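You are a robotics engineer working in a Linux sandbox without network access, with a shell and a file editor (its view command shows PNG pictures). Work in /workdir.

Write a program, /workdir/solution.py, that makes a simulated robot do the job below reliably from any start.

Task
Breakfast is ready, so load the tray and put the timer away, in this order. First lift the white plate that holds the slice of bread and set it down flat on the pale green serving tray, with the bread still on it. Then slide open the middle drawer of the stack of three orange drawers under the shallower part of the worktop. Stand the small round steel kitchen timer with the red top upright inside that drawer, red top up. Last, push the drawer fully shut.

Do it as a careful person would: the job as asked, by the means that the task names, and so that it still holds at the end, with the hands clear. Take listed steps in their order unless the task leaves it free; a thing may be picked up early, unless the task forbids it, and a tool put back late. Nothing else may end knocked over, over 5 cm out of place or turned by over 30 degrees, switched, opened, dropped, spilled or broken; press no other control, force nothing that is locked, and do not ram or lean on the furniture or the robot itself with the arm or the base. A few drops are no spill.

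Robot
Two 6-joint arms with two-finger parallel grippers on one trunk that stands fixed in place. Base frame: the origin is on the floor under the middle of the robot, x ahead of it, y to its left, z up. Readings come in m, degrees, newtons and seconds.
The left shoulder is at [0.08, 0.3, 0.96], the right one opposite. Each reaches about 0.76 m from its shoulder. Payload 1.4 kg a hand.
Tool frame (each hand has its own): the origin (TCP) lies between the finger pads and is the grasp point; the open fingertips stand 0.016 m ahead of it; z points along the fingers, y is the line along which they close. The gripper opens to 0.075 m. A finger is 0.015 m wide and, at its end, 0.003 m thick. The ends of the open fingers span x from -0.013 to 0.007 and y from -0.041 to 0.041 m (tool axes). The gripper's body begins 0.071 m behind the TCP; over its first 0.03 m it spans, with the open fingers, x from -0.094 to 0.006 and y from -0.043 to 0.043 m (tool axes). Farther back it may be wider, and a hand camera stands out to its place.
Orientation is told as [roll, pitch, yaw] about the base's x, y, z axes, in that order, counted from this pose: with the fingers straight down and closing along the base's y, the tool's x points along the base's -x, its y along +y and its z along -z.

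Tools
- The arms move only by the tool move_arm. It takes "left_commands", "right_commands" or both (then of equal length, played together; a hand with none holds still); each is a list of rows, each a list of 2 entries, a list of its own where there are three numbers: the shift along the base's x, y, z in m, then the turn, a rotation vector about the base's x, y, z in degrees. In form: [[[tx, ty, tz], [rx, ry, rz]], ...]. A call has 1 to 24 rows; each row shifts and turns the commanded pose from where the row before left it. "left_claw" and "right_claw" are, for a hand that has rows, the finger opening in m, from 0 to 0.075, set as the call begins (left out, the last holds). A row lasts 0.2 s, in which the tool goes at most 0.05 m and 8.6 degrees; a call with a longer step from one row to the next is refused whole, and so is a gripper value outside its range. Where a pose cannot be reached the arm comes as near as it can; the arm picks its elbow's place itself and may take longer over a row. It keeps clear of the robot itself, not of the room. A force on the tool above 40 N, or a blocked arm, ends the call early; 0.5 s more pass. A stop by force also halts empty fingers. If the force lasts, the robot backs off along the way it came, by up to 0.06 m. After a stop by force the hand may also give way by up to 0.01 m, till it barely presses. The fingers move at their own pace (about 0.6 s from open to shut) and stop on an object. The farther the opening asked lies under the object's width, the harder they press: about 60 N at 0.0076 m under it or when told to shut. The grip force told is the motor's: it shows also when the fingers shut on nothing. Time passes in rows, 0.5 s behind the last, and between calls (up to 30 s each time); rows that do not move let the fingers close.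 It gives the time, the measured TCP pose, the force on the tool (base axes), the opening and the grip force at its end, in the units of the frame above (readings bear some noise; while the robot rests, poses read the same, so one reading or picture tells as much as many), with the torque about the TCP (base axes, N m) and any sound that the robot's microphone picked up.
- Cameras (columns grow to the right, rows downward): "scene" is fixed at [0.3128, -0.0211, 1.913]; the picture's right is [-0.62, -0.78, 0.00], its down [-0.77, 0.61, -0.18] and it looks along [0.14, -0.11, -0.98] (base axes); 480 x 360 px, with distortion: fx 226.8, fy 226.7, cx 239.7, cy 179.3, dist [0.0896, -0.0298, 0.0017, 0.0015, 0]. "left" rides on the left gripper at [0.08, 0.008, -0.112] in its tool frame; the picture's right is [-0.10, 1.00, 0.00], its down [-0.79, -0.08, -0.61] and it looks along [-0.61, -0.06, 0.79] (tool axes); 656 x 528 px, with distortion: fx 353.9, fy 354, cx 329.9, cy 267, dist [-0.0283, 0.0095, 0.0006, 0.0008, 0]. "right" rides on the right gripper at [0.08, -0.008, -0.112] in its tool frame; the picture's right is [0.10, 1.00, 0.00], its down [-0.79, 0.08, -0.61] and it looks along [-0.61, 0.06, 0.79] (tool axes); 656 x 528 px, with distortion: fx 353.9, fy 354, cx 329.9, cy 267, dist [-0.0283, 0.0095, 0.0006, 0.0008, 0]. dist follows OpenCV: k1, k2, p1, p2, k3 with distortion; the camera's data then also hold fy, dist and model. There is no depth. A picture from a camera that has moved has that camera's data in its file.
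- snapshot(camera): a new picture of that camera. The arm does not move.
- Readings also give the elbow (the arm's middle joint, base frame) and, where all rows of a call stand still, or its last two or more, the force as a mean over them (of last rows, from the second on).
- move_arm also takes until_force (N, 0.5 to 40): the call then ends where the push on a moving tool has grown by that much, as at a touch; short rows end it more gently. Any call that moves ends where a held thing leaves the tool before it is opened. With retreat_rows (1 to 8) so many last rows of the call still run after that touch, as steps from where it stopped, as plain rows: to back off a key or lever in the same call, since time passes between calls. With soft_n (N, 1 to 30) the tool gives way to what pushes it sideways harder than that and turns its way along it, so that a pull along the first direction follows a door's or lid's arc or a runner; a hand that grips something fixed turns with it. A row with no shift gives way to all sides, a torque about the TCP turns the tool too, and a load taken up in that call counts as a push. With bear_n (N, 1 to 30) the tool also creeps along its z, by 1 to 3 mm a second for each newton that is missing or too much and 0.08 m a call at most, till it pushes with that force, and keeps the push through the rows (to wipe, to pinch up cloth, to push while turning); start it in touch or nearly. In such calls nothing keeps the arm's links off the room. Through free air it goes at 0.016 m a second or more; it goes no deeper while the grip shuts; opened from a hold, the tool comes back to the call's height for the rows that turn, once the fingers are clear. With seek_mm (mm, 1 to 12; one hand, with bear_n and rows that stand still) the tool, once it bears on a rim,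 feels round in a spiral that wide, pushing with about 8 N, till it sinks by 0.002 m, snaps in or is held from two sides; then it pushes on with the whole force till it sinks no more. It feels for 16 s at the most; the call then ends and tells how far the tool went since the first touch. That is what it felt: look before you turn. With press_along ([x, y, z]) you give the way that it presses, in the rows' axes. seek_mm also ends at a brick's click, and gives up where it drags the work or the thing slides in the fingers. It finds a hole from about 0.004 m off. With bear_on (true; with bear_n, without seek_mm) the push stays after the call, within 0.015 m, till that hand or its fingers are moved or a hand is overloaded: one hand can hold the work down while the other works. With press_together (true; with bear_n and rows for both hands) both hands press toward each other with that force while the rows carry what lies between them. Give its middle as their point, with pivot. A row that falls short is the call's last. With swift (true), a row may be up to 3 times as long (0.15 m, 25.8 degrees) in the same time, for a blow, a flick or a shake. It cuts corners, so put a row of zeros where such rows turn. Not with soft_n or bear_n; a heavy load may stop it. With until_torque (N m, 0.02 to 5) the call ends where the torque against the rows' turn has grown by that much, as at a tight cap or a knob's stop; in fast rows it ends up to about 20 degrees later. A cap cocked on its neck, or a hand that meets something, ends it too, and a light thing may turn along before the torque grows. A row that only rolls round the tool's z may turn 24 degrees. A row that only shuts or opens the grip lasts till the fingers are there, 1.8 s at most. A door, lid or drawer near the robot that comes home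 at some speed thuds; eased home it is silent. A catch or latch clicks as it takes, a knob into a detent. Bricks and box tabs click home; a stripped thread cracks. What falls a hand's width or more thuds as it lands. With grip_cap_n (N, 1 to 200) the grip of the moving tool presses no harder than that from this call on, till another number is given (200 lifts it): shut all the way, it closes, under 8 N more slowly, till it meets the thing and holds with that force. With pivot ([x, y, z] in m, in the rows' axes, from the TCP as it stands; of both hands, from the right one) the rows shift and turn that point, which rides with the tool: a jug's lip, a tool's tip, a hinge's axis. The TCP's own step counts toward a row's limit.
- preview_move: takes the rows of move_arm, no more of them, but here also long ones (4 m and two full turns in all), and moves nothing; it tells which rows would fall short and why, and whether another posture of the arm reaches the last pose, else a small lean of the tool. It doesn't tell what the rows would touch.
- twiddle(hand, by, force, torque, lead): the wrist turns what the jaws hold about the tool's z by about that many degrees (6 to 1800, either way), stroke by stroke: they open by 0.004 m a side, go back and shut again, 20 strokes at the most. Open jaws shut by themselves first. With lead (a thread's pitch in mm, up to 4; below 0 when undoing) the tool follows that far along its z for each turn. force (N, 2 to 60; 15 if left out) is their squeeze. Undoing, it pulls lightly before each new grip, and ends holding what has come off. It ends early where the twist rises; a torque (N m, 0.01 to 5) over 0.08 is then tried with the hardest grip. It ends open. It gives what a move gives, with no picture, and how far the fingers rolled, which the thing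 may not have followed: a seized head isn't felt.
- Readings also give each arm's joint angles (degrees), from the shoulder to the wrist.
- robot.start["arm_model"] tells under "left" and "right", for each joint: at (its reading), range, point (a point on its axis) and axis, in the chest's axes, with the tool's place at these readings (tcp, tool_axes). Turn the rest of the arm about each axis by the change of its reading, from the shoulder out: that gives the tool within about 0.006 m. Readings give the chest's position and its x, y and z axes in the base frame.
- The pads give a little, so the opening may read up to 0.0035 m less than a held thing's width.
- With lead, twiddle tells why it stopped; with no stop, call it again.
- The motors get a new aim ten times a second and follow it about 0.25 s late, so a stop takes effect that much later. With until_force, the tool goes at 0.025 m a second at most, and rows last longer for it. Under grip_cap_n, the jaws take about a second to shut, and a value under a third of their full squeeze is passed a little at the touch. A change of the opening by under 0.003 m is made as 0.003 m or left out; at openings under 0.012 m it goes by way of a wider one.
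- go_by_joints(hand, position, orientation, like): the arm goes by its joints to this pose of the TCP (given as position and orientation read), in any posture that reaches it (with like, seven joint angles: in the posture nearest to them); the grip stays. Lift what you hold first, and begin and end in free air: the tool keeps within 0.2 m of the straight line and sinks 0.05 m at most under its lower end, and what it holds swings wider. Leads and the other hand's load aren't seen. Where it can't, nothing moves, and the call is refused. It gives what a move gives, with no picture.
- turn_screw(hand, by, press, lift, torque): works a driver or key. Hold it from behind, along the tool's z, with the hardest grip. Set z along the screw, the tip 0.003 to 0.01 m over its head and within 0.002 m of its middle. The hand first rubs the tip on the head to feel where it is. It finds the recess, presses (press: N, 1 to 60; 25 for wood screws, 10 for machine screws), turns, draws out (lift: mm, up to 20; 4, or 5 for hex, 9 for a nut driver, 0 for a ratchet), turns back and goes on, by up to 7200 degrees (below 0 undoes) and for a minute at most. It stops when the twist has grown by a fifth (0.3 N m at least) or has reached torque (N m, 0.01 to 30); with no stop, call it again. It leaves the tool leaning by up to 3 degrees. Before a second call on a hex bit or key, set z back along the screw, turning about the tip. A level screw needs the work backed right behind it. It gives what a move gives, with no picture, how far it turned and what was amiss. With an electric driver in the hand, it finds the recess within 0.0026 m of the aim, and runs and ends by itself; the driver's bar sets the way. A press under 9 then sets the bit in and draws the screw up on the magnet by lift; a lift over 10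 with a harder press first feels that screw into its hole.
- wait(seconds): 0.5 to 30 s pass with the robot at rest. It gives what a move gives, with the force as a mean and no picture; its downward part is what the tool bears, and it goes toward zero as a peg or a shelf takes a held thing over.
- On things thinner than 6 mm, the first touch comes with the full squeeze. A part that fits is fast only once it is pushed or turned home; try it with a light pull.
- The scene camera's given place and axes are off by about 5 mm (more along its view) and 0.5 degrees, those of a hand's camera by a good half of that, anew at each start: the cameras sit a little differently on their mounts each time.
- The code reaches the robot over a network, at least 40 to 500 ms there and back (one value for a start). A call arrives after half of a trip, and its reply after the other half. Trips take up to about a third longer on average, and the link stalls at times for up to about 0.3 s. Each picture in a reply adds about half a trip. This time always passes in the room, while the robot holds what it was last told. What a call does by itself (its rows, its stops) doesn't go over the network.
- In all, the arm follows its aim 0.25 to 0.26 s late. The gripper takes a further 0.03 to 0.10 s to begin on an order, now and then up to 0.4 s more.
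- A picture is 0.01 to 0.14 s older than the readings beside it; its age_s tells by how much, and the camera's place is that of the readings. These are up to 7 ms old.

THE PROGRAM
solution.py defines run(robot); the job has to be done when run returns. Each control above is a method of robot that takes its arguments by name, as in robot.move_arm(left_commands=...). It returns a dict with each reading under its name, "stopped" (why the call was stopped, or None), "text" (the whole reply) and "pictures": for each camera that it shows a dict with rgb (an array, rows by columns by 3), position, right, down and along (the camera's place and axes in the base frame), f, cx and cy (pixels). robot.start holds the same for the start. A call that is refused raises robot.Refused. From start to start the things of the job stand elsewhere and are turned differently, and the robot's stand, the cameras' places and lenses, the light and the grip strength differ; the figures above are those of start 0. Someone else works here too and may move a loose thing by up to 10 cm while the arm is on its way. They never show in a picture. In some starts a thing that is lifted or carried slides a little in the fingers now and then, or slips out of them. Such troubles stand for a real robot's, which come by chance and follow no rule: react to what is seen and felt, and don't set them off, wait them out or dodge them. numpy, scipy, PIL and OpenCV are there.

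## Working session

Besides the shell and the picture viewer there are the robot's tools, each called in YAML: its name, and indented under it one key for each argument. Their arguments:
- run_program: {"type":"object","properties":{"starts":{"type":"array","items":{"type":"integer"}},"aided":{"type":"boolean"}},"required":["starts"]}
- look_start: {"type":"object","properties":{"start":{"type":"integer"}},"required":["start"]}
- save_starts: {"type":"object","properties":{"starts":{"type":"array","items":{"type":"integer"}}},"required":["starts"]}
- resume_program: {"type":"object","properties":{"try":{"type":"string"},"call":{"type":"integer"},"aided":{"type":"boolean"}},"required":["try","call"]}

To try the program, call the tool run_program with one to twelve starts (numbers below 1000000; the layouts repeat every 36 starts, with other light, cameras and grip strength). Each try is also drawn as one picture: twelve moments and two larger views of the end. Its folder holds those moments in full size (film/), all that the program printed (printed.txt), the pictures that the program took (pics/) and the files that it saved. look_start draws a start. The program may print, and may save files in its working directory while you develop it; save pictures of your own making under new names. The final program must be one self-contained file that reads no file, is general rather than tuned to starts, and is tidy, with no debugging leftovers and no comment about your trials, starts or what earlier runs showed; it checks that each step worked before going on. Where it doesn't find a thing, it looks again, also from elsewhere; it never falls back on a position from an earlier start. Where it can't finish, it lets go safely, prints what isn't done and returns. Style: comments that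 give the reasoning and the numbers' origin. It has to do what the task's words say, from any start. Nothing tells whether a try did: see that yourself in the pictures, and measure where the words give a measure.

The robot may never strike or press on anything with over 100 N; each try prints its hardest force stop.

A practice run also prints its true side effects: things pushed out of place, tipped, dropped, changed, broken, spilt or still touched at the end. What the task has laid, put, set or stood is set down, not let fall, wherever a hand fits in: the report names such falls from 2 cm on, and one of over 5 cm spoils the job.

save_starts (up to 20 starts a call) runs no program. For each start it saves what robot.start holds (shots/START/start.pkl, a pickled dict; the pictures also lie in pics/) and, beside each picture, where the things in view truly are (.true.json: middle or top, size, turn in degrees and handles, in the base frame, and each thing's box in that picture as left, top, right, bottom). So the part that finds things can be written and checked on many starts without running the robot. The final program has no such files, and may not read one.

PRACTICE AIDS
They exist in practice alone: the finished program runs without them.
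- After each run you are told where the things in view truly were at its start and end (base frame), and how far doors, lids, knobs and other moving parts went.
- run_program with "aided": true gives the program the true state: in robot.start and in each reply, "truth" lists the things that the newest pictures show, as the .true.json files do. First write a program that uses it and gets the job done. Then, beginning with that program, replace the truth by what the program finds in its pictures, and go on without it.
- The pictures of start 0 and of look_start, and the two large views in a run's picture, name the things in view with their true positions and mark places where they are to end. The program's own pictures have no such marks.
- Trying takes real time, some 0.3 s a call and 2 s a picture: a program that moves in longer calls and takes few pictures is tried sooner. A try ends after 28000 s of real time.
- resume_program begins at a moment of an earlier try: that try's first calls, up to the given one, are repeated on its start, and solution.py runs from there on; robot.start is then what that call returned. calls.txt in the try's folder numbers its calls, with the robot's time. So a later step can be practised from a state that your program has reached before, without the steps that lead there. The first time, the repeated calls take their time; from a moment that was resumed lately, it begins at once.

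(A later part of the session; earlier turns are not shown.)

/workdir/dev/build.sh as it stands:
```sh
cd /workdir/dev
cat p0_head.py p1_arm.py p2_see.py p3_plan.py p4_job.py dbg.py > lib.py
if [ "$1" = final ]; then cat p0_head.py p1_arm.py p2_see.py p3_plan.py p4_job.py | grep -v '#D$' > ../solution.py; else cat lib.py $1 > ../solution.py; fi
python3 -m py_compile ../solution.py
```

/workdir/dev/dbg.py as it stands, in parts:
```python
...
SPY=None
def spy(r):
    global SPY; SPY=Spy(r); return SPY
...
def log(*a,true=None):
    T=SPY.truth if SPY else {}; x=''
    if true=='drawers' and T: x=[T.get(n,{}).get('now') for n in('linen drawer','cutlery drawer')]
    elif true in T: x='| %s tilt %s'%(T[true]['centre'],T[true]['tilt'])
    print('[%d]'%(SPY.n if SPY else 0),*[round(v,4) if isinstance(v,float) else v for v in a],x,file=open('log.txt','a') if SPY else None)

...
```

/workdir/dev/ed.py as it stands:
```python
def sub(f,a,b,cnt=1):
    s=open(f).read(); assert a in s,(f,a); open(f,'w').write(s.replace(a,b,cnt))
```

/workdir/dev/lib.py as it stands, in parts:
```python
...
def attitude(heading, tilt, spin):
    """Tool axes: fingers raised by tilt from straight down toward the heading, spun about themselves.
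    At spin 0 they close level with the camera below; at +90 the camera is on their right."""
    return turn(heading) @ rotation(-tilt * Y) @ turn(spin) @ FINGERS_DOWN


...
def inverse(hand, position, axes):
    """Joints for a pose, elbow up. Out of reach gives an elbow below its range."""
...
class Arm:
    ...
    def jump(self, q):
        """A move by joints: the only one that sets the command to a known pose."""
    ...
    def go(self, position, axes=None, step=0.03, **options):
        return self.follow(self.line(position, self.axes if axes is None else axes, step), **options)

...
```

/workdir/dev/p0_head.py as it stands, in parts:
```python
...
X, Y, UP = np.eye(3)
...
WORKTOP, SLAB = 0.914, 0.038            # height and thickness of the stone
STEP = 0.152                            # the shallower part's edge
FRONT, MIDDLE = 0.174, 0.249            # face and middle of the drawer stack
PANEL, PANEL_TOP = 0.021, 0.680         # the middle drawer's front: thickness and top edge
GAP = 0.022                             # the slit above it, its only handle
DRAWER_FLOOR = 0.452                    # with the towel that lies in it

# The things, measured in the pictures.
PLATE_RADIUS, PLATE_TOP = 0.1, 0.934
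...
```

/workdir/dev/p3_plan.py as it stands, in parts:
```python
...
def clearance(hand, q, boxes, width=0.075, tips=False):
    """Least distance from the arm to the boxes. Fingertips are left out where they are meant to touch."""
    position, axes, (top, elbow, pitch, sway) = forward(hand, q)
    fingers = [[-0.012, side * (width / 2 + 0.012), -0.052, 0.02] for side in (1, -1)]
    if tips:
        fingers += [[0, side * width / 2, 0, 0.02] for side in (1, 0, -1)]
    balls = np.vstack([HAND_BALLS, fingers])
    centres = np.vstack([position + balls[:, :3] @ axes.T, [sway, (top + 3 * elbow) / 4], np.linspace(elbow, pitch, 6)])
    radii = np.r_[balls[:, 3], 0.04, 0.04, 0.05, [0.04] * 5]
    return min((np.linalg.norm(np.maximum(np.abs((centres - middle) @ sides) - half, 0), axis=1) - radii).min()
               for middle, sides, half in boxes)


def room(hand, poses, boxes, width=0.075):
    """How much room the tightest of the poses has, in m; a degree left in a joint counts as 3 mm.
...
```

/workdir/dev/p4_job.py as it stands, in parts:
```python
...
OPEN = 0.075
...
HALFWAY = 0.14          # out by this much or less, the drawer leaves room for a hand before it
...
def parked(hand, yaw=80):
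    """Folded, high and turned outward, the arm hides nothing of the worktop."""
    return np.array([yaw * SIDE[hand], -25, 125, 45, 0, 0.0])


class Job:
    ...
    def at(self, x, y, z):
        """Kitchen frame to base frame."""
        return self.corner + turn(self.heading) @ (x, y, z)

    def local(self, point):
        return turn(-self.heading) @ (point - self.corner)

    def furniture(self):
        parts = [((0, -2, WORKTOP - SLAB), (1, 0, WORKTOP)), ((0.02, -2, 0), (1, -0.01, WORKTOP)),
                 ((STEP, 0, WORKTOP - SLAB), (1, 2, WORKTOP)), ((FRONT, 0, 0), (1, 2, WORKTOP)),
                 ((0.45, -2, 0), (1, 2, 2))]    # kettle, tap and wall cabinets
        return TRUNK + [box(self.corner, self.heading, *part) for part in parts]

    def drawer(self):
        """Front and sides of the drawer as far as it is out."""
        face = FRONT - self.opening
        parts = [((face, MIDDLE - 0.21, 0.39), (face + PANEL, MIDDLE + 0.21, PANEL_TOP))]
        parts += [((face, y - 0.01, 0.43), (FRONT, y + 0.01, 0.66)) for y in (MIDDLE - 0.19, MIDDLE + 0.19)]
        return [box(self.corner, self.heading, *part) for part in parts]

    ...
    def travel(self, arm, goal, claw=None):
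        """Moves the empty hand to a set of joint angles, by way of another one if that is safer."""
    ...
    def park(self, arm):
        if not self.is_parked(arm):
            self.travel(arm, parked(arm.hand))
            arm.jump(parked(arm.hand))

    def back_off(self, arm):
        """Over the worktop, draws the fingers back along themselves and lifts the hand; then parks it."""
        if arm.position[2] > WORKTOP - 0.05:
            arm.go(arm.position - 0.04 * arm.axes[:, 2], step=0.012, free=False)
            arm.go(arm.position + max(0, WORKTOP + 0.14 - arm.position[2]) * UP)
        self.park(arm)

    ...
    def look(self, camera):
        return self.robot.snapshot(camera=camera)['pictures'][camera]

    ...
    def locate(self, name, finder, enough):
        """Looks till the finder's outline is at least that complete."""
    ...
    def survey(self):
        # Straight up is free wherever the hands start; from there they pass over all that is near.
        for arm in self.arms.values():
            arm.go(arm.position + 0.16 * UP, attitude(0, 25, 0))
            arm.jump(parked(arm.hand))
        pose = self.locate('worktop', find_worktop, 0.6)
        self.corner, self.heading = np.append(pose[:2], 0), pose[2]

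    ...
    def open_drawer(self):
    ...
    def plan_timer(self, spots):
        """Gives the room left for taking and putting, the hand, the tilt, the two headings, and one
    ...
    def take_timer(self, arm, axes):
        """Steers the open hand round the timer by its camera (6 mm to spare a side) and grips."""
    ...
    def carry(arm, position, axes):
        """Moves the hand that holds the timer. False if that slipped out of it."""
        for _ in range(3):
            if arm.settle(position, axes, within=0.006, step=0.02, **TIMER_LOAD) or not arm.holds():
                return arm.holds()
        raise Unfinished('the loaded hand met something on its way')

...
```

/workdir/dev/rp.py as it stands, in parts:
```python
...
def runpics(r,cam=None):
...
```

```bash
cd /workdir/dev; sed -n 331,630p p4_job.py; cat dbg.py; cat t2.py; cat rp.py; cat side.py; cat sm.sh; cat ed.py
```

```text
            return room(hook[0], poses, boxes) - 0.02 * abs(hook[1] - MIDDLE) - 0.001 * (hook[2] == 90)

        self.hook = max(itertools.product(SIDE, MIDDLE + np.arange(-0.12, 0.13, 0.04), (90, -90)), key=worth)
        log('plan drawer', self.hook, worth(self.hook))  #D
        if worth(self.hook) > 0:
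            for out, tilt in itertools.product((0.37, 0.35, 0.33, 0.31, 0.29), (20, 10, 0, -10)):
                if room(self.hook[0], [self.hook_pose(FRONT + PANEL - out - shy, z, tilt)
                                       for shy, z in ((0, 0.655), (0, 0.74))], boxes) > 0.025:
                    self.pull, self.pull_tilt = out, tilt
                    log('pull', out, tilt)  #D
                    return
        raise Unfinished('the drawer is out of reach')

    def touch_front(self, arm, expected, z=PANEL_TOP - 0.03):
        """Feels for a drawer's face, which pushes it home if it is ajar; gives its kitchen x."""
        arm.settle(*self.hook_pose(expected - 0.03, z, HOOK_TILT), within=0.004)
        if not arm.feel(turn(self.heading) @ X, 0.075):
            raise Unfinished("the drawer's front is not where it was seen")
        x = self.fingertip(arm)[0]
        log('front', self.fingertip(arm), robot_force(arm), true='drawers')  #D
        arm.go(*self.hook_pose(x - 0.015, z, HOOK_TILT), free=False)
        return x

    def open_drawer(self):
        self.plan_drawer()
        arm = self.arms[self.hook[0]]
        self.travel(arm, inverse(arm.hand, *self.hook_pose(FRONT - 0.07, PANEL_TOP, HOOK_TILT)), claw=OPEN)
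        self.face = front = self.touch_front(arm, FRONT)
        self.top = PANEL_TOP + 0.01     # the links sag, so the readings mostly run high
        for _ in range(5):
            top = self.top
            if not any(self.pry(arm, front, top + rise) for rise in SLIT_TRIES):
                break
            if self.draw_out(arm):
                return
            # The finger slipped off somewhere: sweep the drawer to where it can be felt for.
            self.push_halfway(arm)
            self.push_in(arm)
            front = self.touch_front(arm, self.face - 0.03)
        raise Unfinished('the finger got no hold on the drawer')

    def pry(self, arm, front, top):
        """Slides a finger into the slit and steepens it. Its back bears on the drawer above and
        keeps that shut, while its tip drags the front out by a centimetre. That makes room for
        a second stroke, in which the tip goes down behind the front."""
        arm.go(*self.hook_pose(front - 0.03, top + GAP / 2 + 0.004, HOOK_TILT))
        arm.settle(*self.hook_pose(front - 0.008, top + GAP / 2 + 0.002, HOOK_TILT), step=0.01)
        arm.feel(turn(self.heading) @ (0.96, 0, -0.28), 0.042)
        x, _, z = self.fingertip(arm)
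        log('slit', self.fingertip(arm), x - front, robot_force(arm), true='drawers')  #D
        if x - front < 0.6 * PANEL:
            arm.go(*self.hook_pose(front - 0.02, z + 0.004, HOOK_TILT), free=False)
            return False
        press = dict(force=-3 * UP, at=self.hook_tip(), free=False)
        for stroke in range(4):
            arm.go(*self.hook_pose(x - 0.002, z - 0.001 - 0.002 * bool(stroke), HOOK_TILT), **press)
            if not stroke:
                self.top = self.fingertip(arm)[2]
            behind = self.fingertip(arm)[2] < self.top - 0.003
            log('top', self.fingertip(arm), behind, robot_force(arm), true='drawers')  #D
            self.lever(arm, x - 0.001, press)
            if behind:
                break
            arm.go(*self.hook_pose(x - 0.012, self.top + 0.003, HOOK_TILT), step=0.015, free=False)
            log('flat', self.fingertip(arm), robot_force(arm), true='drawers')  #D
            arm.go(*self.hook_pose(x - 0.002, self.top + 0.001, HOOK_TILT), free=False)
            log('in', self.fingertip(arm), robot_force(arm), true='drawers')  #D
        for back, tilt in ((0.02, 40), (0.07, 36)):
            arm.go(*self.hook_pose(x - back, self.top - 0.015, tilt), step=0.006, **press)
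            log('lever', self.fingertip(arm), robot_force(arm), true='drawers')  #D
        return True

    def lever(self, arm, x, press):
        """Steepens the finger whose tip is at x till the slit has forced that back by 1 cm. It
        wedges there, so it is turned in small steps from where it has got to, and drawn back by
        1 mm for each degree that it lags."""
        wall, aim = x, HOOK_TILT
        for _ in range(12):
            now, _, z = self.fingertip(arm)
            tilt = np.degrees(np.arccos(-arm.axes[2, 2]))
            log('   step', tilt, self.fingertip(arm), robot_force(arm), true='drawers')  #D
            if tilt < 34 or now < wall - 0.011:
                break
            back = 0.001 * max(0, tilt - aim)
            x, aim = min(x, now + 0.001) - back, tilt - 4
            arm.go(*self.hook_pose(x, z + back / 2, aim), **press)

    def slide(self, arm, x, tilt, step, depth=0.025, **load):
        """Moves the finger to kitchen x, that deep below the front's top. The steeper the finger,
        the less the wrist's error shows in its height, so the felt height counts for less."""
        top = np.interp(tilt, (0, HOOK_TILT), ((self.top + PANEL_TOP) / 2, self.top))
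        arm.go(*self.hook_pose(x, top - depth, tilt), step=step, free=False, **load)

    def draw_out(self, arm):
        # So flat a finger holds only while pressed down. Now there is room to let go of the front,
        # stand the finger up and reach well down behind it.
        x, _, z = self.fingertip(arm)
        arm.go(*self.hook_pose(x + 0.01, z, 27), free=False, step=0.015)
        log('stood', self.fingertip(arm), robot_force(arm), true='drawers')  #D
        self.slide(arm, x + 0.01, 25, 0.006, depth=0.02)
        log('deep', self.fingertip(arm), robot_force(arm), true='drawers')  #D
        # The runners' drag would bend the wrist and lift the finger out. So the commands lead by
        # that drag, which is corrected from the lag, and press down a little.
        drag = DRAWER_DRAG
        for self.opening, tilt in ((HALFWAY, 15), (self.pull - 0.04, self.pull_tilt), (self.pull, self.pull_tilt)):
            x = self.face + PANEL - self.opening
            self.slide(arm, x, tilt, 0.015, force=turn(self.heading) @ (-drag, 0, -1.5), at=self.hook_tip())
            log('out', self.fingertip(arm), x, drag, robot_force(arm), true='drawers')  #D
            drag = np.clip(drag + (self.fingertip(arm)[0] - x) / 0.009, 0, 12)
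        came = self.pinch_front(arm, 1)
        self.park(arm)
        return came

    def pinch_front(self, arm, side):
        """Centres the fingers on the front, inward (1) or outward (-1), and shuts them for a moment:
        they tell whether it came along, and how far. Then lifts them off it."""
        arm.go(arm.position + side * (OPEN - PANEL) / 2 * turn(self.heading) @ X, free=False)
        arm.grip(PANEL - 0.006)
        found = arm.width > PANEL - 0.003
        if found:
            self.opening = self.face + PANEL / 2 - self.local(arm.position)[0]
        log('squeeze', arm.width, arm.squeeze, self.opening, true='drawers')  #D
        arm.grip(OPEN)
        arm.go(arm.position + 0.08 * UP, free=False)
        return found

    def push_halfway(self, arm, depth=0.03):
        """Far out there is no room between the front and the robot, so the open hand takes the front
        between its fingers from above and pushes with the outer one, slowly, so that what stands in
        the drawer stays put."""
        x = self.face - self.opening + (PANEL + OPEN) / 2
        self.travel(arm, inverse(arm.hand, *self.hook_pose(x, self.top + 0.08, self.pull_tilt)), claw=OPEN)
        arm.settle(*self.hook_pose(x, self.top + 0.025, self.pull_tilt), within=0.004)
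        # Where the hand leans back, the outer fingertip is the higher one.
        self.slide(arm, x, self.pull_tilt, 0.01, depth + OPEN * max(0, -np.sin(np.radians(self.pull_tilt))))
        self.slide(arm, self.face - HALFWAY + OPEN, 15, 0.01, depth - 0.01)
        log('half shut', self.fingertip(arm), true='drawers')  #D
        return self.pinch_front(arm, -1)

    def push_in(self, arm):
        """Pushes the drawer from halfway to 3 cm from shut, with a fingertip on its face."""
        x = self.face - HALFWAY - 0.05
        arm.go(*self.hook_pose(x, self.top + 0.05, 35))
        self.slide(arm, x, 35, 0.02, depth=0.03)
        log('before', self.fingertip(arm), true='drawers')  #D
        self.slide(arm, self.face - 0.1, 55, 0.008, depth=0.03)
        self.slide(arm, self.face - 0.025, HOOK_TILT, 0.008, depth=0.03)
        log('pushed', self.fingertip(arm), true='drawers')  #D
        self.opening = 0.0

    def shut_drawer(self):
        arm = self.arms[self.hook[0]]
        if not any(self.push_halfway(arm, depth) for depth in (0.03, 0.04, 0.05)):
            raise Unfinished('the drawer does not follow the hand')
        self.push_in(arm)
        # The arm gives about 1 mm a newton here, so aiming past the face is a light push.
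        for beyond in (0.008, 0.016, 0.024):
            self.slide(arm, self.face + beyond, HOOK_TILT, 0.001, depth=0.03)
            log('home', self.fingertip(arm), robot_force(arm), true='drawers')  #D
            self.slide(arm, self.face - 0.02, HOOK_TILT, 0.01, depth=0.03)
            shut = self.touch_front(arm, self.face) > self.face - 0.002
            if shut:
                break
        # A finger that wedges in the slit draws the drawer above out by up to a centimetre.
        arm.go(*self.hook_pose(self.face - 0.035, self.top, HOOK_TILT))
        self.touch_front(arm, self.face, self.top + GAP + 0.02)
        arm.go(*self.hook_pose(self.face - 0.07, PANEL_TOP, HOOK_TILT))
        self.park(arm)
        if not shut:
            raise Unfinished('the drawer does not go home')

    # ------------------------------------------------------------ the timer

    def plan_timer(self, spots):
        """Gives the room left for taking and putting, the hand, the tilt, the two headings, and one
        of the spots. The timer stays upright only if it is set down with the tilt it was taken with.
        A flatter hand reaches farther, but past 50 degrees its camera hangs lower than the timer's
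        foot, which works only beside the worktop's edge."""
        def best_heading(hand, tilt, foot):
            if on_worktop(foot):
                boxes, stops = (TRUNK if tilt <= 50 else self.furniture()) + self.things()[:1], 2
            else:
                boxes, stops = self.furniture() + self.drawer(), 6
            way = [np.append(foot[:2], z) for z in np.linspace(foot[2] + TIMER_GRIP, CARRY_HEIGHT, stops)]
            radial = bearing(foot - shoulder(hand))
            return max((room(hand, [(point, attitude(radial + aside, tilt, 0)) for point in way], boxes)
                        - 0.0001 * abs(aside), radial + aside) for aside in range(-60, 61, 15))

        plans = []
        for hand, tilt in itertools.product(SIDE, range(26, 63 if on_worktop(spots[0]) else 51, 4)):
            taking, heading = best_heading(hand, tilt, self.timer)
            for i, spot in enumerate(spots if taking > -0.05 else spots[:1]):
                putting, inward = best_heading(hand, tilt, spot)
                plans.append((min(taking, putting) + 0.1 * (taking + putting) - 0.0004 * tilt - 0.0005 * i,
                              taking, putting, hand, tilt, heading, inward, spot))
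        return max(plans, key=lambda plan: plan[0])[1:]

    def take_timer(self, arm, axes):
        """Steers the open hand round the timer by its camera (6 mm to spare a side) and grips."""
        grasp = self.timer + TIMER_GRIP * UP
        self.travel(arm, inverse(arm.hand, grasp - 0.1 * axes[:, 2] + 0.05 * UP, axes), claw=OPEN)
        # From close by only the cap's dim side shows, which makes it seem up to 2 cm too far off.
        # So the last look corrects the aim only along the line on which the fingers close.
        for back, span, trust in ((0.1, 0.045, (1, 1, 1)), (0.075, 0.02, (1, 1, 1)), (0.04, 0.03, (0, 1, 0))):
            arm.settle(grasp - back * axes[:, 2], axes, within=0.004, step=0.015)
            cap = find_cap(self.look(arm.hand), grasp + GRIP_TO_CAP, span)
            log('cap', cap, arm.position, arm.q[2], true='kitchen timer')  #D
            if cap is None:
                return False
            miss = axes.T @ (cap - GRIP_TO_CAP - grasp) * trust
            if back < 0.05 and abs(miss[1]) > 0.01:
                return False
            grasp = grasp + axes @ miss
        arm.go(grasp, axes, step=0.01, free=False)
        log('round', (arm.position - grasp) * 1000, arm.q[2], true='kitchen timer')  #D
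        arm.grip(0.0)
        log('grip', arm.width, arm.position, true='kitchen timer')  #D
        if abs(arm.width - 2 * TIMER_RADIUS) < 0.006:
            return True
        arm.grip(OPEN)
        return False

    @staticmethod
    def carry(arm, position, axes):
        """Moves the hand that holds the timer. False if that slipped out of it."""
        for _ in range(3):
            if arm.settle(position, axes, within=0.006, step=0.02, **TIMER_LOAD) or not arm.holds():
                return arm.holds()
        raise Unfinished('the loaded hand met something on its way')

    def stand_timer(self, arm, spot, axes):
        """Carries the held timer to a spot and sets it down, unless it slips out on the way."""
        self.taken = arm.position, arm.axes
        lifted = arm.position + 0.03 * UP
        # 8 cm over the spot is clear however far the timer has slid in the fingers.
        above = np.append(spot[:2], min(lifted[2], spot[2] + 0.08))
        for pose in ((lifted, arm.axes), (np.append(spot[:2], lifted[2]), axes), (above, axes)):
            if not self.carry(arm, *pose):
                return
            log('carry', arm.width, arm.position, arm.sag, true='kitchen timer')  #D
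        self.set_down(arm)
        arm.go(np.append(arm.position[:2], max(0.8, arm.position[2])), axes)

    def set_down(self, arm):
        """Lowers the timer till it stands, lets go and lifts the hand off it."""
        axes = arm.axes
        if not arm.feel(-UP, 0.14, firm=1.6, **TIMER_LOAD):
            raise Unfinished('the timer found nothing to stand on')
        log('floor', arm.position, true='kitchen timer')  #D
        arm.go(arm.position - 0.002 * UP, free=False)
        arm.grip(OPEN)
        log('let go', arm.position, true='kitchen timer')  #D
        arm.go(arm.position - 0.02 * axes[:, 2] + 0.07 * UP, axes, step=0.012, free=False)
        log('off', arm.position, true='kitchen timer')  #D

    def stow_timer(self):
        inside = [self.at(x, MIDDLE + y, DRAWER_FLOOR) for y in (0, 0.05, -0.05) for x in (0.04, 0.07, 0.01)]
        relay = self.at(0.05, -0.05, WORKTOP)
        for _ in range(7):
            self.timer = self.locate('upright timer', self.see_timer, 0.4)
            if not on_worktop(self.timer):
                return
            plan = self.plan_timer(inside)
            # Only the worktop's corner is sure to be in reach of the hand that reaches the drawer.
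            if min(plan[:2]) < 0.005 and np.linalg.norm(self.timer - relay) > 0.025:
                plan = self.plan_timer([relay])
            log('plan timer', plan)  #D
            taking, putting, hand, tilt, heading, inward, spot = plan
            # The pads are long enough for a grip that falls 2 cm short of the lifted pose.
            if taking < -0.045 or putting < -0.01:
                raise Unfinished('the timer is out of reach')
            arm = self.arms[hand]
            if self.take_timer(arm, attitude(heading, tilt, 0)):
                self.stand_timer(arm, spot, attitude(inward, tilt, 0))
            self.back_off(arm)
        raise Unfinished('the timer did not get into the drawer')


def run(robot):
    robot = spy(robot)  #D
    job = Job(robot)
    steps = [('plate on the tray', job.load_tray), ('drawer open', job.open_drawer),
             ('timer in the drawer', job.stow_timer), ('drawer shut', job.shut_drawer)]
    try:
        job.survey()
        while steps:
            steps[0][1]()
            del steps[0]
    except (Unfinished, robot.Refused) as trouble:
        print('Not done: %s (%s).' % (', '.join(name for name, _ in steps), trouble))
        try:
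            job.give_up()
        except (Unfinished, robot.Refused) as trouble:
            print('The hands could not be cleared (%s).' % trouble)




# ======== dev only
import pickle
class Spy:
    def __init__(s,r): s.r=r; s.start=r.start; s.Refused=r.Refused; s.last=r.start; s.n=0; s.truth={}; s.take(r.start); s.pics=[]
    def take(s,x):
        for t in x.get('truth') or []: s.truth[t['name']+('T' if 'top' in t else '')]=t
    def __getattr__(s,k):
        f=getattr(s.r,k)
        def g(**a):
            x=f(**a); s.n+=1; s.take(x)
            if 't' in x: s.last=x
            if k=='snapshot':
                p=dict(x['pictures'][a['camera']]); p.pop('rgb'); s.pics.append((s.n,a['camera'],p,{k:v for k,v in s.last.items() if k not in('pictures','text','truth','arm_model')},dict(s.truth))); pickle.dump(s.pics,open('pics.pkl','wb'))
            if k!='snapshot':
                with open('trace.txt','a') as fh:
                    for h in SIDE:
                        if a.get(h+'_commands') or a.get('hand')==h:
                            print(s.n,k,h,len(a.get(h+'_commands',[])),'t',x['t'],'p',x[h+'_position'],'q',x[h+'_joint angles'],'F',x[h+'_wrist_force'],'w',x[h+'_width'],file=fh)
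            if x.get('stopped'): log('STOP',x['stopped'][:130])
            for l in x['text'].split('\n'):
                if 'sound' in l or 'short' in l or 'thud' in l or 'heard' in l: log('TXT',l[:150])
            return x
        return g
np.set_printoptions(precision=4,suppress=True,linewidth=200,legacy='1.25')
SPY=None
def spy(r):
    global SPY; SPY=Spy(r); return SPY
def robot_force(arm): return SPY.last[arm.hand+'_wrist_force']
def log(*a,true=None):
    T=SPY.truth if SPY else {}; x=''
    if true=='drawers' and T: x=[T.get(n,{}).get('now') for n in('linen drawer','cutlery drawer')]
    elif true in T: x='| %s tilt %s'%(T[true]['centre'],T[true]['tilt'])
    print('[%d]'%(SPY.n if SPY else 0),*[round(v,4) if isinstance(v,float) else v for v in a],x,file=open('log.txt','a') if SPY else None)

def lag(arm,pose,q):
    d=pose[0]-arm.position
    print('   lag %.3f'%np.linalg.norm(d),d.round(3),'ang %.1f'%np.linalg.norm(Rotation.from_matrix(pose[1]@arm.axes.T).as_rotvec(degrees=True)),(q-arm.q).round(1),arm.stopped and 'STOP',file=open('trace.txt','a'))
from lib import *
import time,sys
def mk(px,py,yaw=0):
    j=Job.__new__(Job); j.heading=yaw; j.corner=np.array([px,py,0])-turn(yaw)@(0.198,-0.153,0); j.opening=0
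    j.tray=np.array([*j.at(0.2,-0.46,0)[:2],yaw]); j.timer=j.at(0.043,-0.053,WORKTOP); j.arms={h:h for h in SIDE}; return j
import lib; lib.log=lambda *a,**k:None
L=[(0.417,-0.502,-45),(0.6,-0.26,0),(0.65,-0.26,0),(0.65,-0.21,0),(0.65,-0.16,0),(0.65,-0.06,0),(0.65,0.14,0),(0.7,-0.21,0),(0.7,-0.11,0),(0.7,-0.01,0),(0.75,-0.16,0),(0.75,-0.06,0)]
def f(p): return '%.3f/%.3f %s%d'%(p[0],p[1],p[2][0],p[3])
if __name__=='__main__':
  for px,py,yaw in L[int(sys.argv[1])::2]:
    j=mk(px,py,yaw); j.plan_drawer(); j.opening=j.pull-0.01
    inside = [j.at(x, MIDDLE + y, DRAWER_FLOOR) for y in (0, 0.05, -0.05) for x in (0.04, 0.07, 0.01)]
    relay=j.at(0.05,-0.05,WORKTOP); out=[]
    for dx,dy in ((0,0),(0.007,0.003),(0,-0.1),(0.06,-0.08),(0.1,0)):
        j.timer=j.at(0.043+dx,-0.053+dy,WORKTOP); p=j.plan_timer(inside); s=f(p)
        if min(p[:2])<0.005 and np.hypot(dx,dy)>0.02: s+=' -> '+f(j.plan_timer([relay]))
        out.append(s)
    print((px,py),j.hook[0][0],j.pull,j.pull_tilt,' | '.join(out),flush=True)
import glob,json,pickle,numpy as np
from PIL import Image
def runpics(r,cam=None):
    d=glob.glob('/workdir/runs/%s_*'%r)[0] if '_' not in r else '/workdir/runs/'+r
    P=pickle.load(open(d+'/pics.pkl','rb')); out=[]
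    for c in ('scene','left','right'):
        fs=[f for f in sorted(glob.glob(d+'/pics/*_%s.png'%c),key=lambda f:int(f.split('/')[-1].split('_')[0])) if '/000_' not in f]
        ps=[p for p in P if p[1]==c]
        for f,p in zip(fs[-len(ps):],ps):
            pic=dict(p[2]); pic['rgb']=np.array(Image.open(f).convert('RGB')); out.append((p[0],c,pic,p[3],p[4],f))
    return sorted([o for o in out if cam in (None,o[1])],key=lambda o:o[0])
import sys,glob
from PIL import Image,ImageDraw
# side.py run cols scale rot pattern...
r,cols,sc,rot=sys.argv[1],int(sys.argv[2]),float(sys.argv[3]),int(sys.argv[4])
d=glob.glob('/workdir/runs/%s_*'%r)[0] if '_' not in r else '/workdir/runs/'+r
fs=[f for p in sys.argv[5:] for f in sorted(glob.glob(d+'/pics/'+p+'.png')) if '000_' not in f]
ims=[]
for f in fs:
    a=Image.open(f).convert('RGB')
    if 'scene' not in f: a=a.rotate(rot,expand=True); a=a.resize((int(a.width*sc),int(a.height*sc)),Image.LANCZOS)
    ImageDraw.Draw(a).text((3,3),f.split('/')[-1],fill=(0,255,255)); ims.append(a)
w=max(a.width for a in ims); h=max(a.height for a in ims)
W=Image.new('RGB',(w*cols,h*((len(ims)+cols-1)//cols)))
for i,a in enumerate(ims): W.paste(a,(w*(i%cols),h*(i//cols)))
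W.save('/workdir/pics/t.png')
# sm.sh run pattern
for d in /workdir/runs/$1_*; do echo "== $(basename $d)"; grep -E "$2" $d/log.txt | cut -c1-${3:-140}; done
def sub(f,a,b,cnt=1):
    s=open(f).read(); assert a in s,(f,a); open(f,'w').write(s.replace(a,b,cnt))
```

```bash
cd /workdir/dev; cat > t9.py <<'E'
from rp import *
for r in ('043_start2039','044_start3044','044_start3049','044_start3055'):
    P=runpics(r)
    n,c,pic,rd,T,f=P[-1]
    print(r,n,c,f.split('/')[-1],T.get('kitchen timer'))
print(T.get('linen drawer'))
print(list(T))
E
python3 t9.py; ls /workdir/runs/044_start3055 /workdir/runs/044_start3055/pics; tail -12 /workdir/runs/044_start3055/log.txt | cut -c1-200
```

```text
043_start2039 140 right 167_right.png {'name': 'kitchen timer', 'centre': [0.666, 0.25, 0.483], 'size': [0.062, 0.062, 0.034], 'yaw': 156.0, 'tilt': 89, 'foot_top_z': [0.44, 0.527]}
044_start3044 130 right 153_right.png {'name': 'kitchen timer', 'centre': [0.478, 0.187, 0.482], 'size': [0.062, 0.062, 0.034], 'yaw': -112.0, 'tilt': 89, 'foot_top_z': [0.439, 0.526]}
044_start3049 117 scene 138_scene.png {'name': 'kitchen timer', 'centre': [0.414, -0.01, 0.466], 'size': [0.062, 0.062, 0.034], 'yaw': -81.0, 'tilt': 0, 'foot_top_z': [0.449, 0.483]}
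044_start3055 135 right 159_right.png {'name': 'kitchen timer', 'centre': [0.424, 0.383, 0.48], 'size': [0.062, 0.062, 0.034], 'yaw': 108.0, 'tilt': 90, 'foot_top_z': [0.436, 0.524]}
{'name': 'linen drawer', 'centre': [0.536, 0.242, 0.535], 'handles': [[0.351, 0.242, 0.692]], 'moves': 'slides', 'axis': [-1.0, 0.0, 0.0], 'now': 0.3766, 'shut_open': [0.0, 0.4]}
['side plate', 'serving trayT', 'linen drawer', 'kitchen timer', 'dial', 'utensil drawer', 'slice of bread', 'serving tray', 'disposal switch', 'kettle switch', 'tea drawer', 'kitchen scale', 'kettle', 'kettle base', 'cutlery drawer', 'pan drawer', 'drying mat', 'inside of the linen drawerT']
/workdir/runs/044_start3055:
calls.txt
film
film.png
log.txt
pics
pics.pkl
printed.txt
solution.py
trace.txt

/workdir/runs/044_start3055/pics:
000_left.json
000_left.png
000_right.json
000_right.png
000_scene.json
000_scene.png
006_scene.json
006_scene.png
007_scene.json
007_scene.png
008_scene.json
008_scene.png
009_scene.json
009_scene.png
014_right.json
014_right.png
015_scene.json
015_scene.png
017_right.json
017_right.png
018_scene.json
018_scene.png
024_scene.json
024_scene.png
029_scene.json
029_scene.png
038_scene.json
038_scene.png
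039_scene.json
039_scene.png
040_scene.json
040_scene.png
041_scene.json
041_scene.png
121_scene.json
121_scene.png
126_left.json
126_left.png
128_left.json
128_left.png
130_left.json
130_left.png
144_scene.json
144_scene.png
145_scene.json
145_scene.png
147_left.json
147_left.png
149_left.json
149_left.png
151_left.json
151_left.png
154_right.json
154_right.png
156_right.json
156_right.png
159_right.json
159_right.png
[115] carry 0.0609 [ 0.5952 -0.0662  0.9649] [ 0.0632 -1.7648  1.4938 -1.5132 -0.3615 -0.2773] | [0.592, -0.063, 0.958] tilt 1
[116] STOP stopped in row 11 (left hand): the held thing left the tool; the commanded pose is now the measured one 
[116] TXT heard: thud 
[118] travel left [ 80. -25. 125.  45.   0.   0.] direct 
[121] locate upright timer [0.3983 0.3865 0.452 ] 0.13 
[122] locate upright timer [0.3998 0.3807 0.452 ] 0.14 
[124] locate upright timer [0.5337 0.3169 0.452 ] 0.21 
[126] locate upright timer [0.5036 0.3021 0.452 ] 0.22 
[128] locate upright timer [0.6524 0.2847 0.452 ] 0.2 
[131] locate upright timer [ 0.3938 -0.481   0.914 ] 0 
[133] locate upright timer [0.7008 0.1075 0.452 ] 0.18 
[135] locate upright timer [0.6968 0.073  0.452 ] 0.18 
```

```bash
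cd /workdir/dev; python3 - <<'E'
from PIL import Image
fs=['043_start2039','044_start3044','044_start3055']
import glob
W=Image.new('RGB',(1500,1000))
for i,r in enumerate(fs):
    d='/workdir/runs/'+r+'/pics/'
    s=sorted(glob.glob(d+'*_scene.png'))[-1]
    a=Image.open(s).convert('RGB').crop((130,70,290,230)).resize((480,480),Image.LANCZOS); W.paste(a,(500*i,0))
    l=sorted(glob.glob(d+'*_left.png'))[-2]
    a=Image.open(l).convert('RGB').resize((500,402),Image.LANCZOS); W.paste(a,(500*i,500))
W.crop((0,0,1500,902)).save('/workdir/pics/t.png')
E
python3 - <<'E'
import sys; sys.path.insert(0,'/workdir/dev')
from rp import *
T=runpics('044_start3055')[-1][4]
print(T['inside of the linen drawerT'],T['drying mat'])
E
```

```text
{'name': 'inside of the linen drawer', 'top': [0.583, 0.242, 0.449], 'size': [0.368, 0.41], 'yaw': -90.0} {'name': 'drying mat', 'centre': [1.012, 0.457, 0.916], 'corners': [[1.204, 0.611, 0.917], [0.808, 0.628, 0.918], [0.802, 0.317, 0.919], [1.198, 0.3, 0.918]], 'top_z': 0.92, 'own_corners': [[0.808, 0.628, 0.918], [0.802, 0.317, 0.919], [1.198, 0.3, 0.918], [1.204, 0.611, 0.917]], 'lies_open': 1.0}
```

View /workdir/pics/t.png

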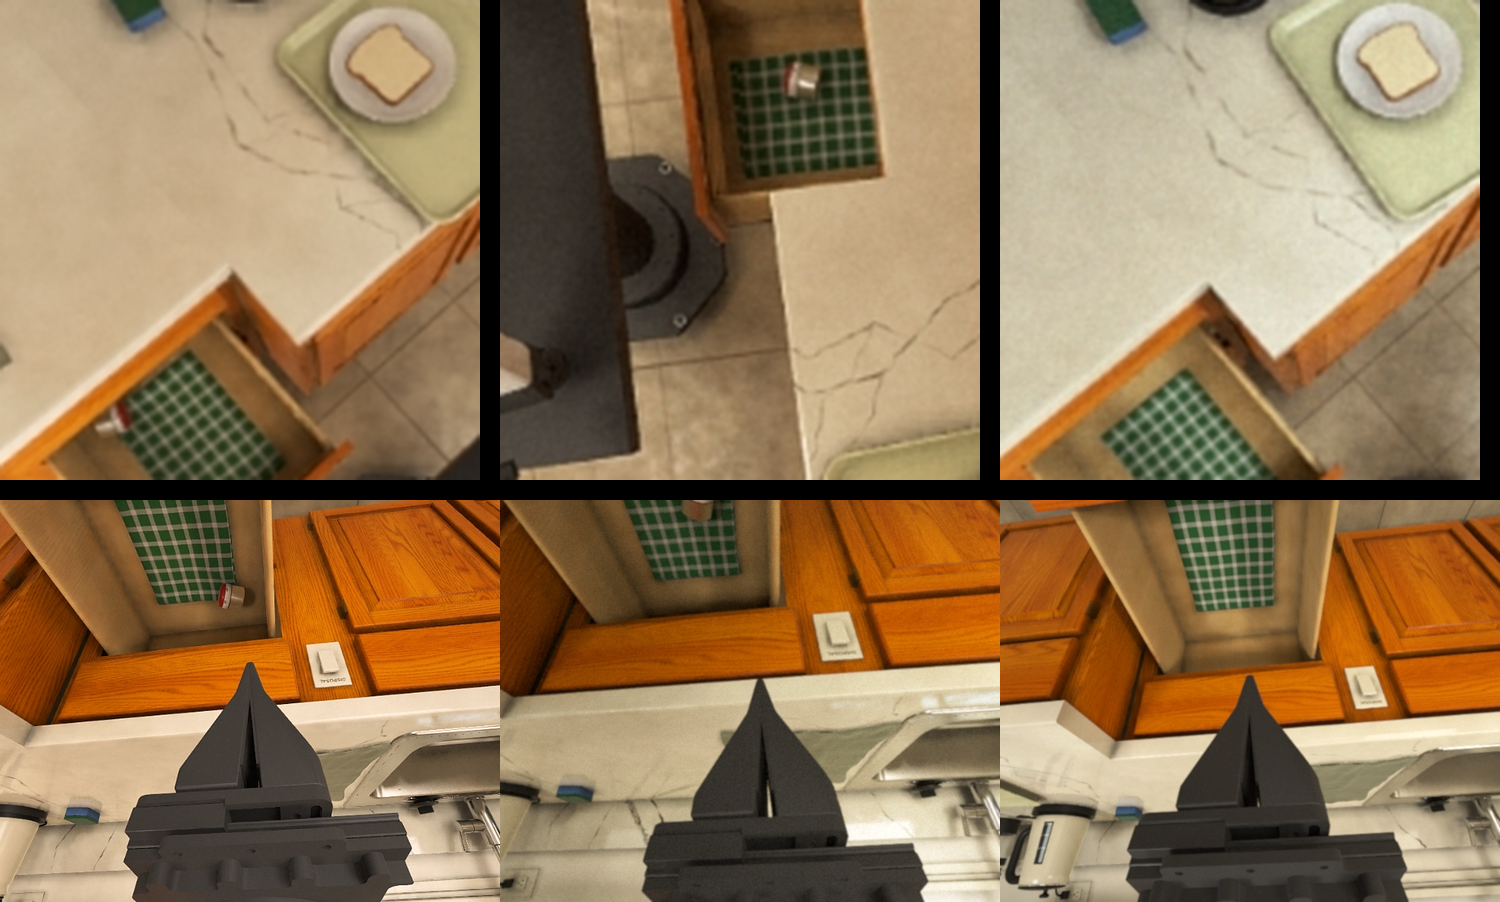

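```bash
cd /workdir/dev; mkdir -p bak1; cp p*.py dbg.py bak1/; cat > /tmp/e.py <<'E'
from ed import sub
sub('p0_head.py',"DRAWER_FLOOR = 0.452                    # with the towel that lies in it\n",
"DRAWER_FLOOR = 0.452                    # with the towel that lies in it\nDRAWER_HALF, DRAWER_BACK = 0.184, 0.437  # inside: half the width, and the back wall behind the face\n")
sub('p3_plan.py',"""    return min((np.linalg.norm(np.maximum(np.abs((centres - middle) @ sides) - half, 0), axis=1) - radii).min()
               for middle, sides, half in boxes)
""","""    middles, sides, halves = (np.array(part) for part in zip(*boxes))
    outside = np.abs((centres - middles[:, None]) @ sides) - halves[:, None]
    return (np.linalg.norm(np.maximum(outside, 0), axis=2) - radii).min()
""")
sub('p4_job.py',"""        parts = [((0, -2, WORKTOP - SLAB), (1, 0, WORKTOP)), ((0.02, -2, 0), (1, -0.01, WORKTOP)),
                 ((STEP, 0, WORKTOP - SLAB), (1, 2, WORKTOP)), ((FRONT, 0, 0), (1, 2, WORKTOP)),
                 ((0.45, -2, 0), (1, 2, 2))]    # kettle, tap and wall cabinets
""","""        \"\"\"The robot's trunk and the cabinets, which are hollow behind the open drawer.\"\"\"
        hollow = DRAWER_BACK - self.opening if self.opening > HALFWAY + 0.05 else 0
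        parts = [((0, -2, WORKTOP - SLAB), (1, 0, WORKTOP)), ((0.02, -2, 0), (1, -0.01, WORKTOP)),
                 ((STEP, 0, WORKTOP - SLAB), (1, 2, WORKTOP)), ((FRONT, 0, PANEL_TOP + GAP), (1, 2, WORKTOP)),
                 ((FRONT, 0, 0), (1, MIDDLE - DRAWER_HALF, WORKTOP)), ((FRONT, MIDDLE + DRAWER_HALF, 0), (1, 2, WORKTOP)),
                 ((FRONT + hollow, 0, 0), (1, 2, WORKTOP)),
                 ((0.45, -2, 0), (1, 2, 2))]    # kettle, tap and wall cabinets
""")
sub('p4_job.py',"""        parts = [((face, MIDDLE - 0.21, 0.39), (face + PANEL, MIDDLE + 0.21, PANEL_TOP))]
        parts += [((face, y - 0.01, 0.43), (FRONT, y + 0.01, 0.66)) for y in (MIDDLE - 0.19, MIDDLE + 0.19)]
""","""        parts = [((face, MIDDLE - 0.21, 0.39), (face + 0.027, MIDDLE + 0.21, PANEL_TOP))]
        parts += [((face, y, 0.43), (FRONT, y + 0.016, 0.66)) for y in (MIDDLE - DRAWER_HALF - 0.016, MIDDLE + DRAWER_HALF)]
""")
E
PYTHONPATH=. python3 /tmp/e.py
cat > h1.py <<'E'

def truth_timer(): return np.array(SPY.truth['kitchen timer']['centre'])
def drop(job, rng):
    inside = [job.at(x, MIDDLE + y, DRAWER_FLOOR) for y in (0, 0.05, -0.05) for x in (0.04, 0.07, 0.01)]
    for _ in range(3):
        job.timer = job.locate('timer', job.see_timer, 0.4)
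        taking, putting, hand, tilt, heading, inward, spot = job.plan_timer(inside)
        arm = job.arms[hand]
        if job.take_timer(arm, attitude(heading, tilt, 0)): break
        job.back_off(arm)
    up = arm.position + 0.03*UP
    job.carry(arm, up, arm.axes)
    p = job.at(0.04, 0.17, up[2])
    job.carry(arm, p, attitude(inward, tilt + rng.uniform(-25, 20), rng.uniform(-20,20)))
    arm.go(job.at(0.04, 0.25, up[2]), claw=OPEN, step=0.015)
    job.park(arm)
    return arm
def run(robot):
    robot = spy(robot)
    rng = np.random.default_rng(int(robot.start['pictures']['scene']['rgb'].sum()))
    job = Job(robot); job.survey()
    job.tray = job.locate('tray', job.see_tray, 0.35)
    job.timer = job.locate('timer', job.see_timer, 0.4)
    job.open_drawer()
    drop(job, rng)
    job.look('scene')
    arm = job.arms['left']
    for yaw, pitch in ((0, 25), (0, 60), (-30, 60)):
        arm.jump(parked('left', yaw) + (0, 20, -30, pitch, 0, 0)); job.look('left')
    arm.jump(parked('left'))
    c = truth_timer(); log('timer', job.local(c), job.opening, SPY.truth['kitchen timer'])
    if c[2] < 0.3: return
    job.timer = None
    boxes = job.furniture() + job.drawer()
    opts = []
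    for h in range(0, 360, 20):
        for t in (10, 30, 45):
            a = attitude(h, t, 0); p = c - 0.1*a[:, 2]
            if room('left', [(p + z*UP, a) for z in (0, 0.07, 0.14, 0.22)], boxes) > 0.012: opts.append((h, t))
    log('opts', opts)
    for k in rng.permutation(len(opts))[:3]:
        a = attitude(*opts[k], 0); p = c - 0.1*a[:, 2]
        try: job.travel(arm, inverse('left', p + 0.22*UP, a), claw=OPEN)
        except Unfinished as e: log(e); continue
        arm.go(p + 0.05*UP, a); job.look('left')
        arm.go(p, a); job.look('left')
        arm.go(p + 0.22*UP, a)
    job.park(arm)
E
bash build.sh h1.py
```

```text
(no output)
```

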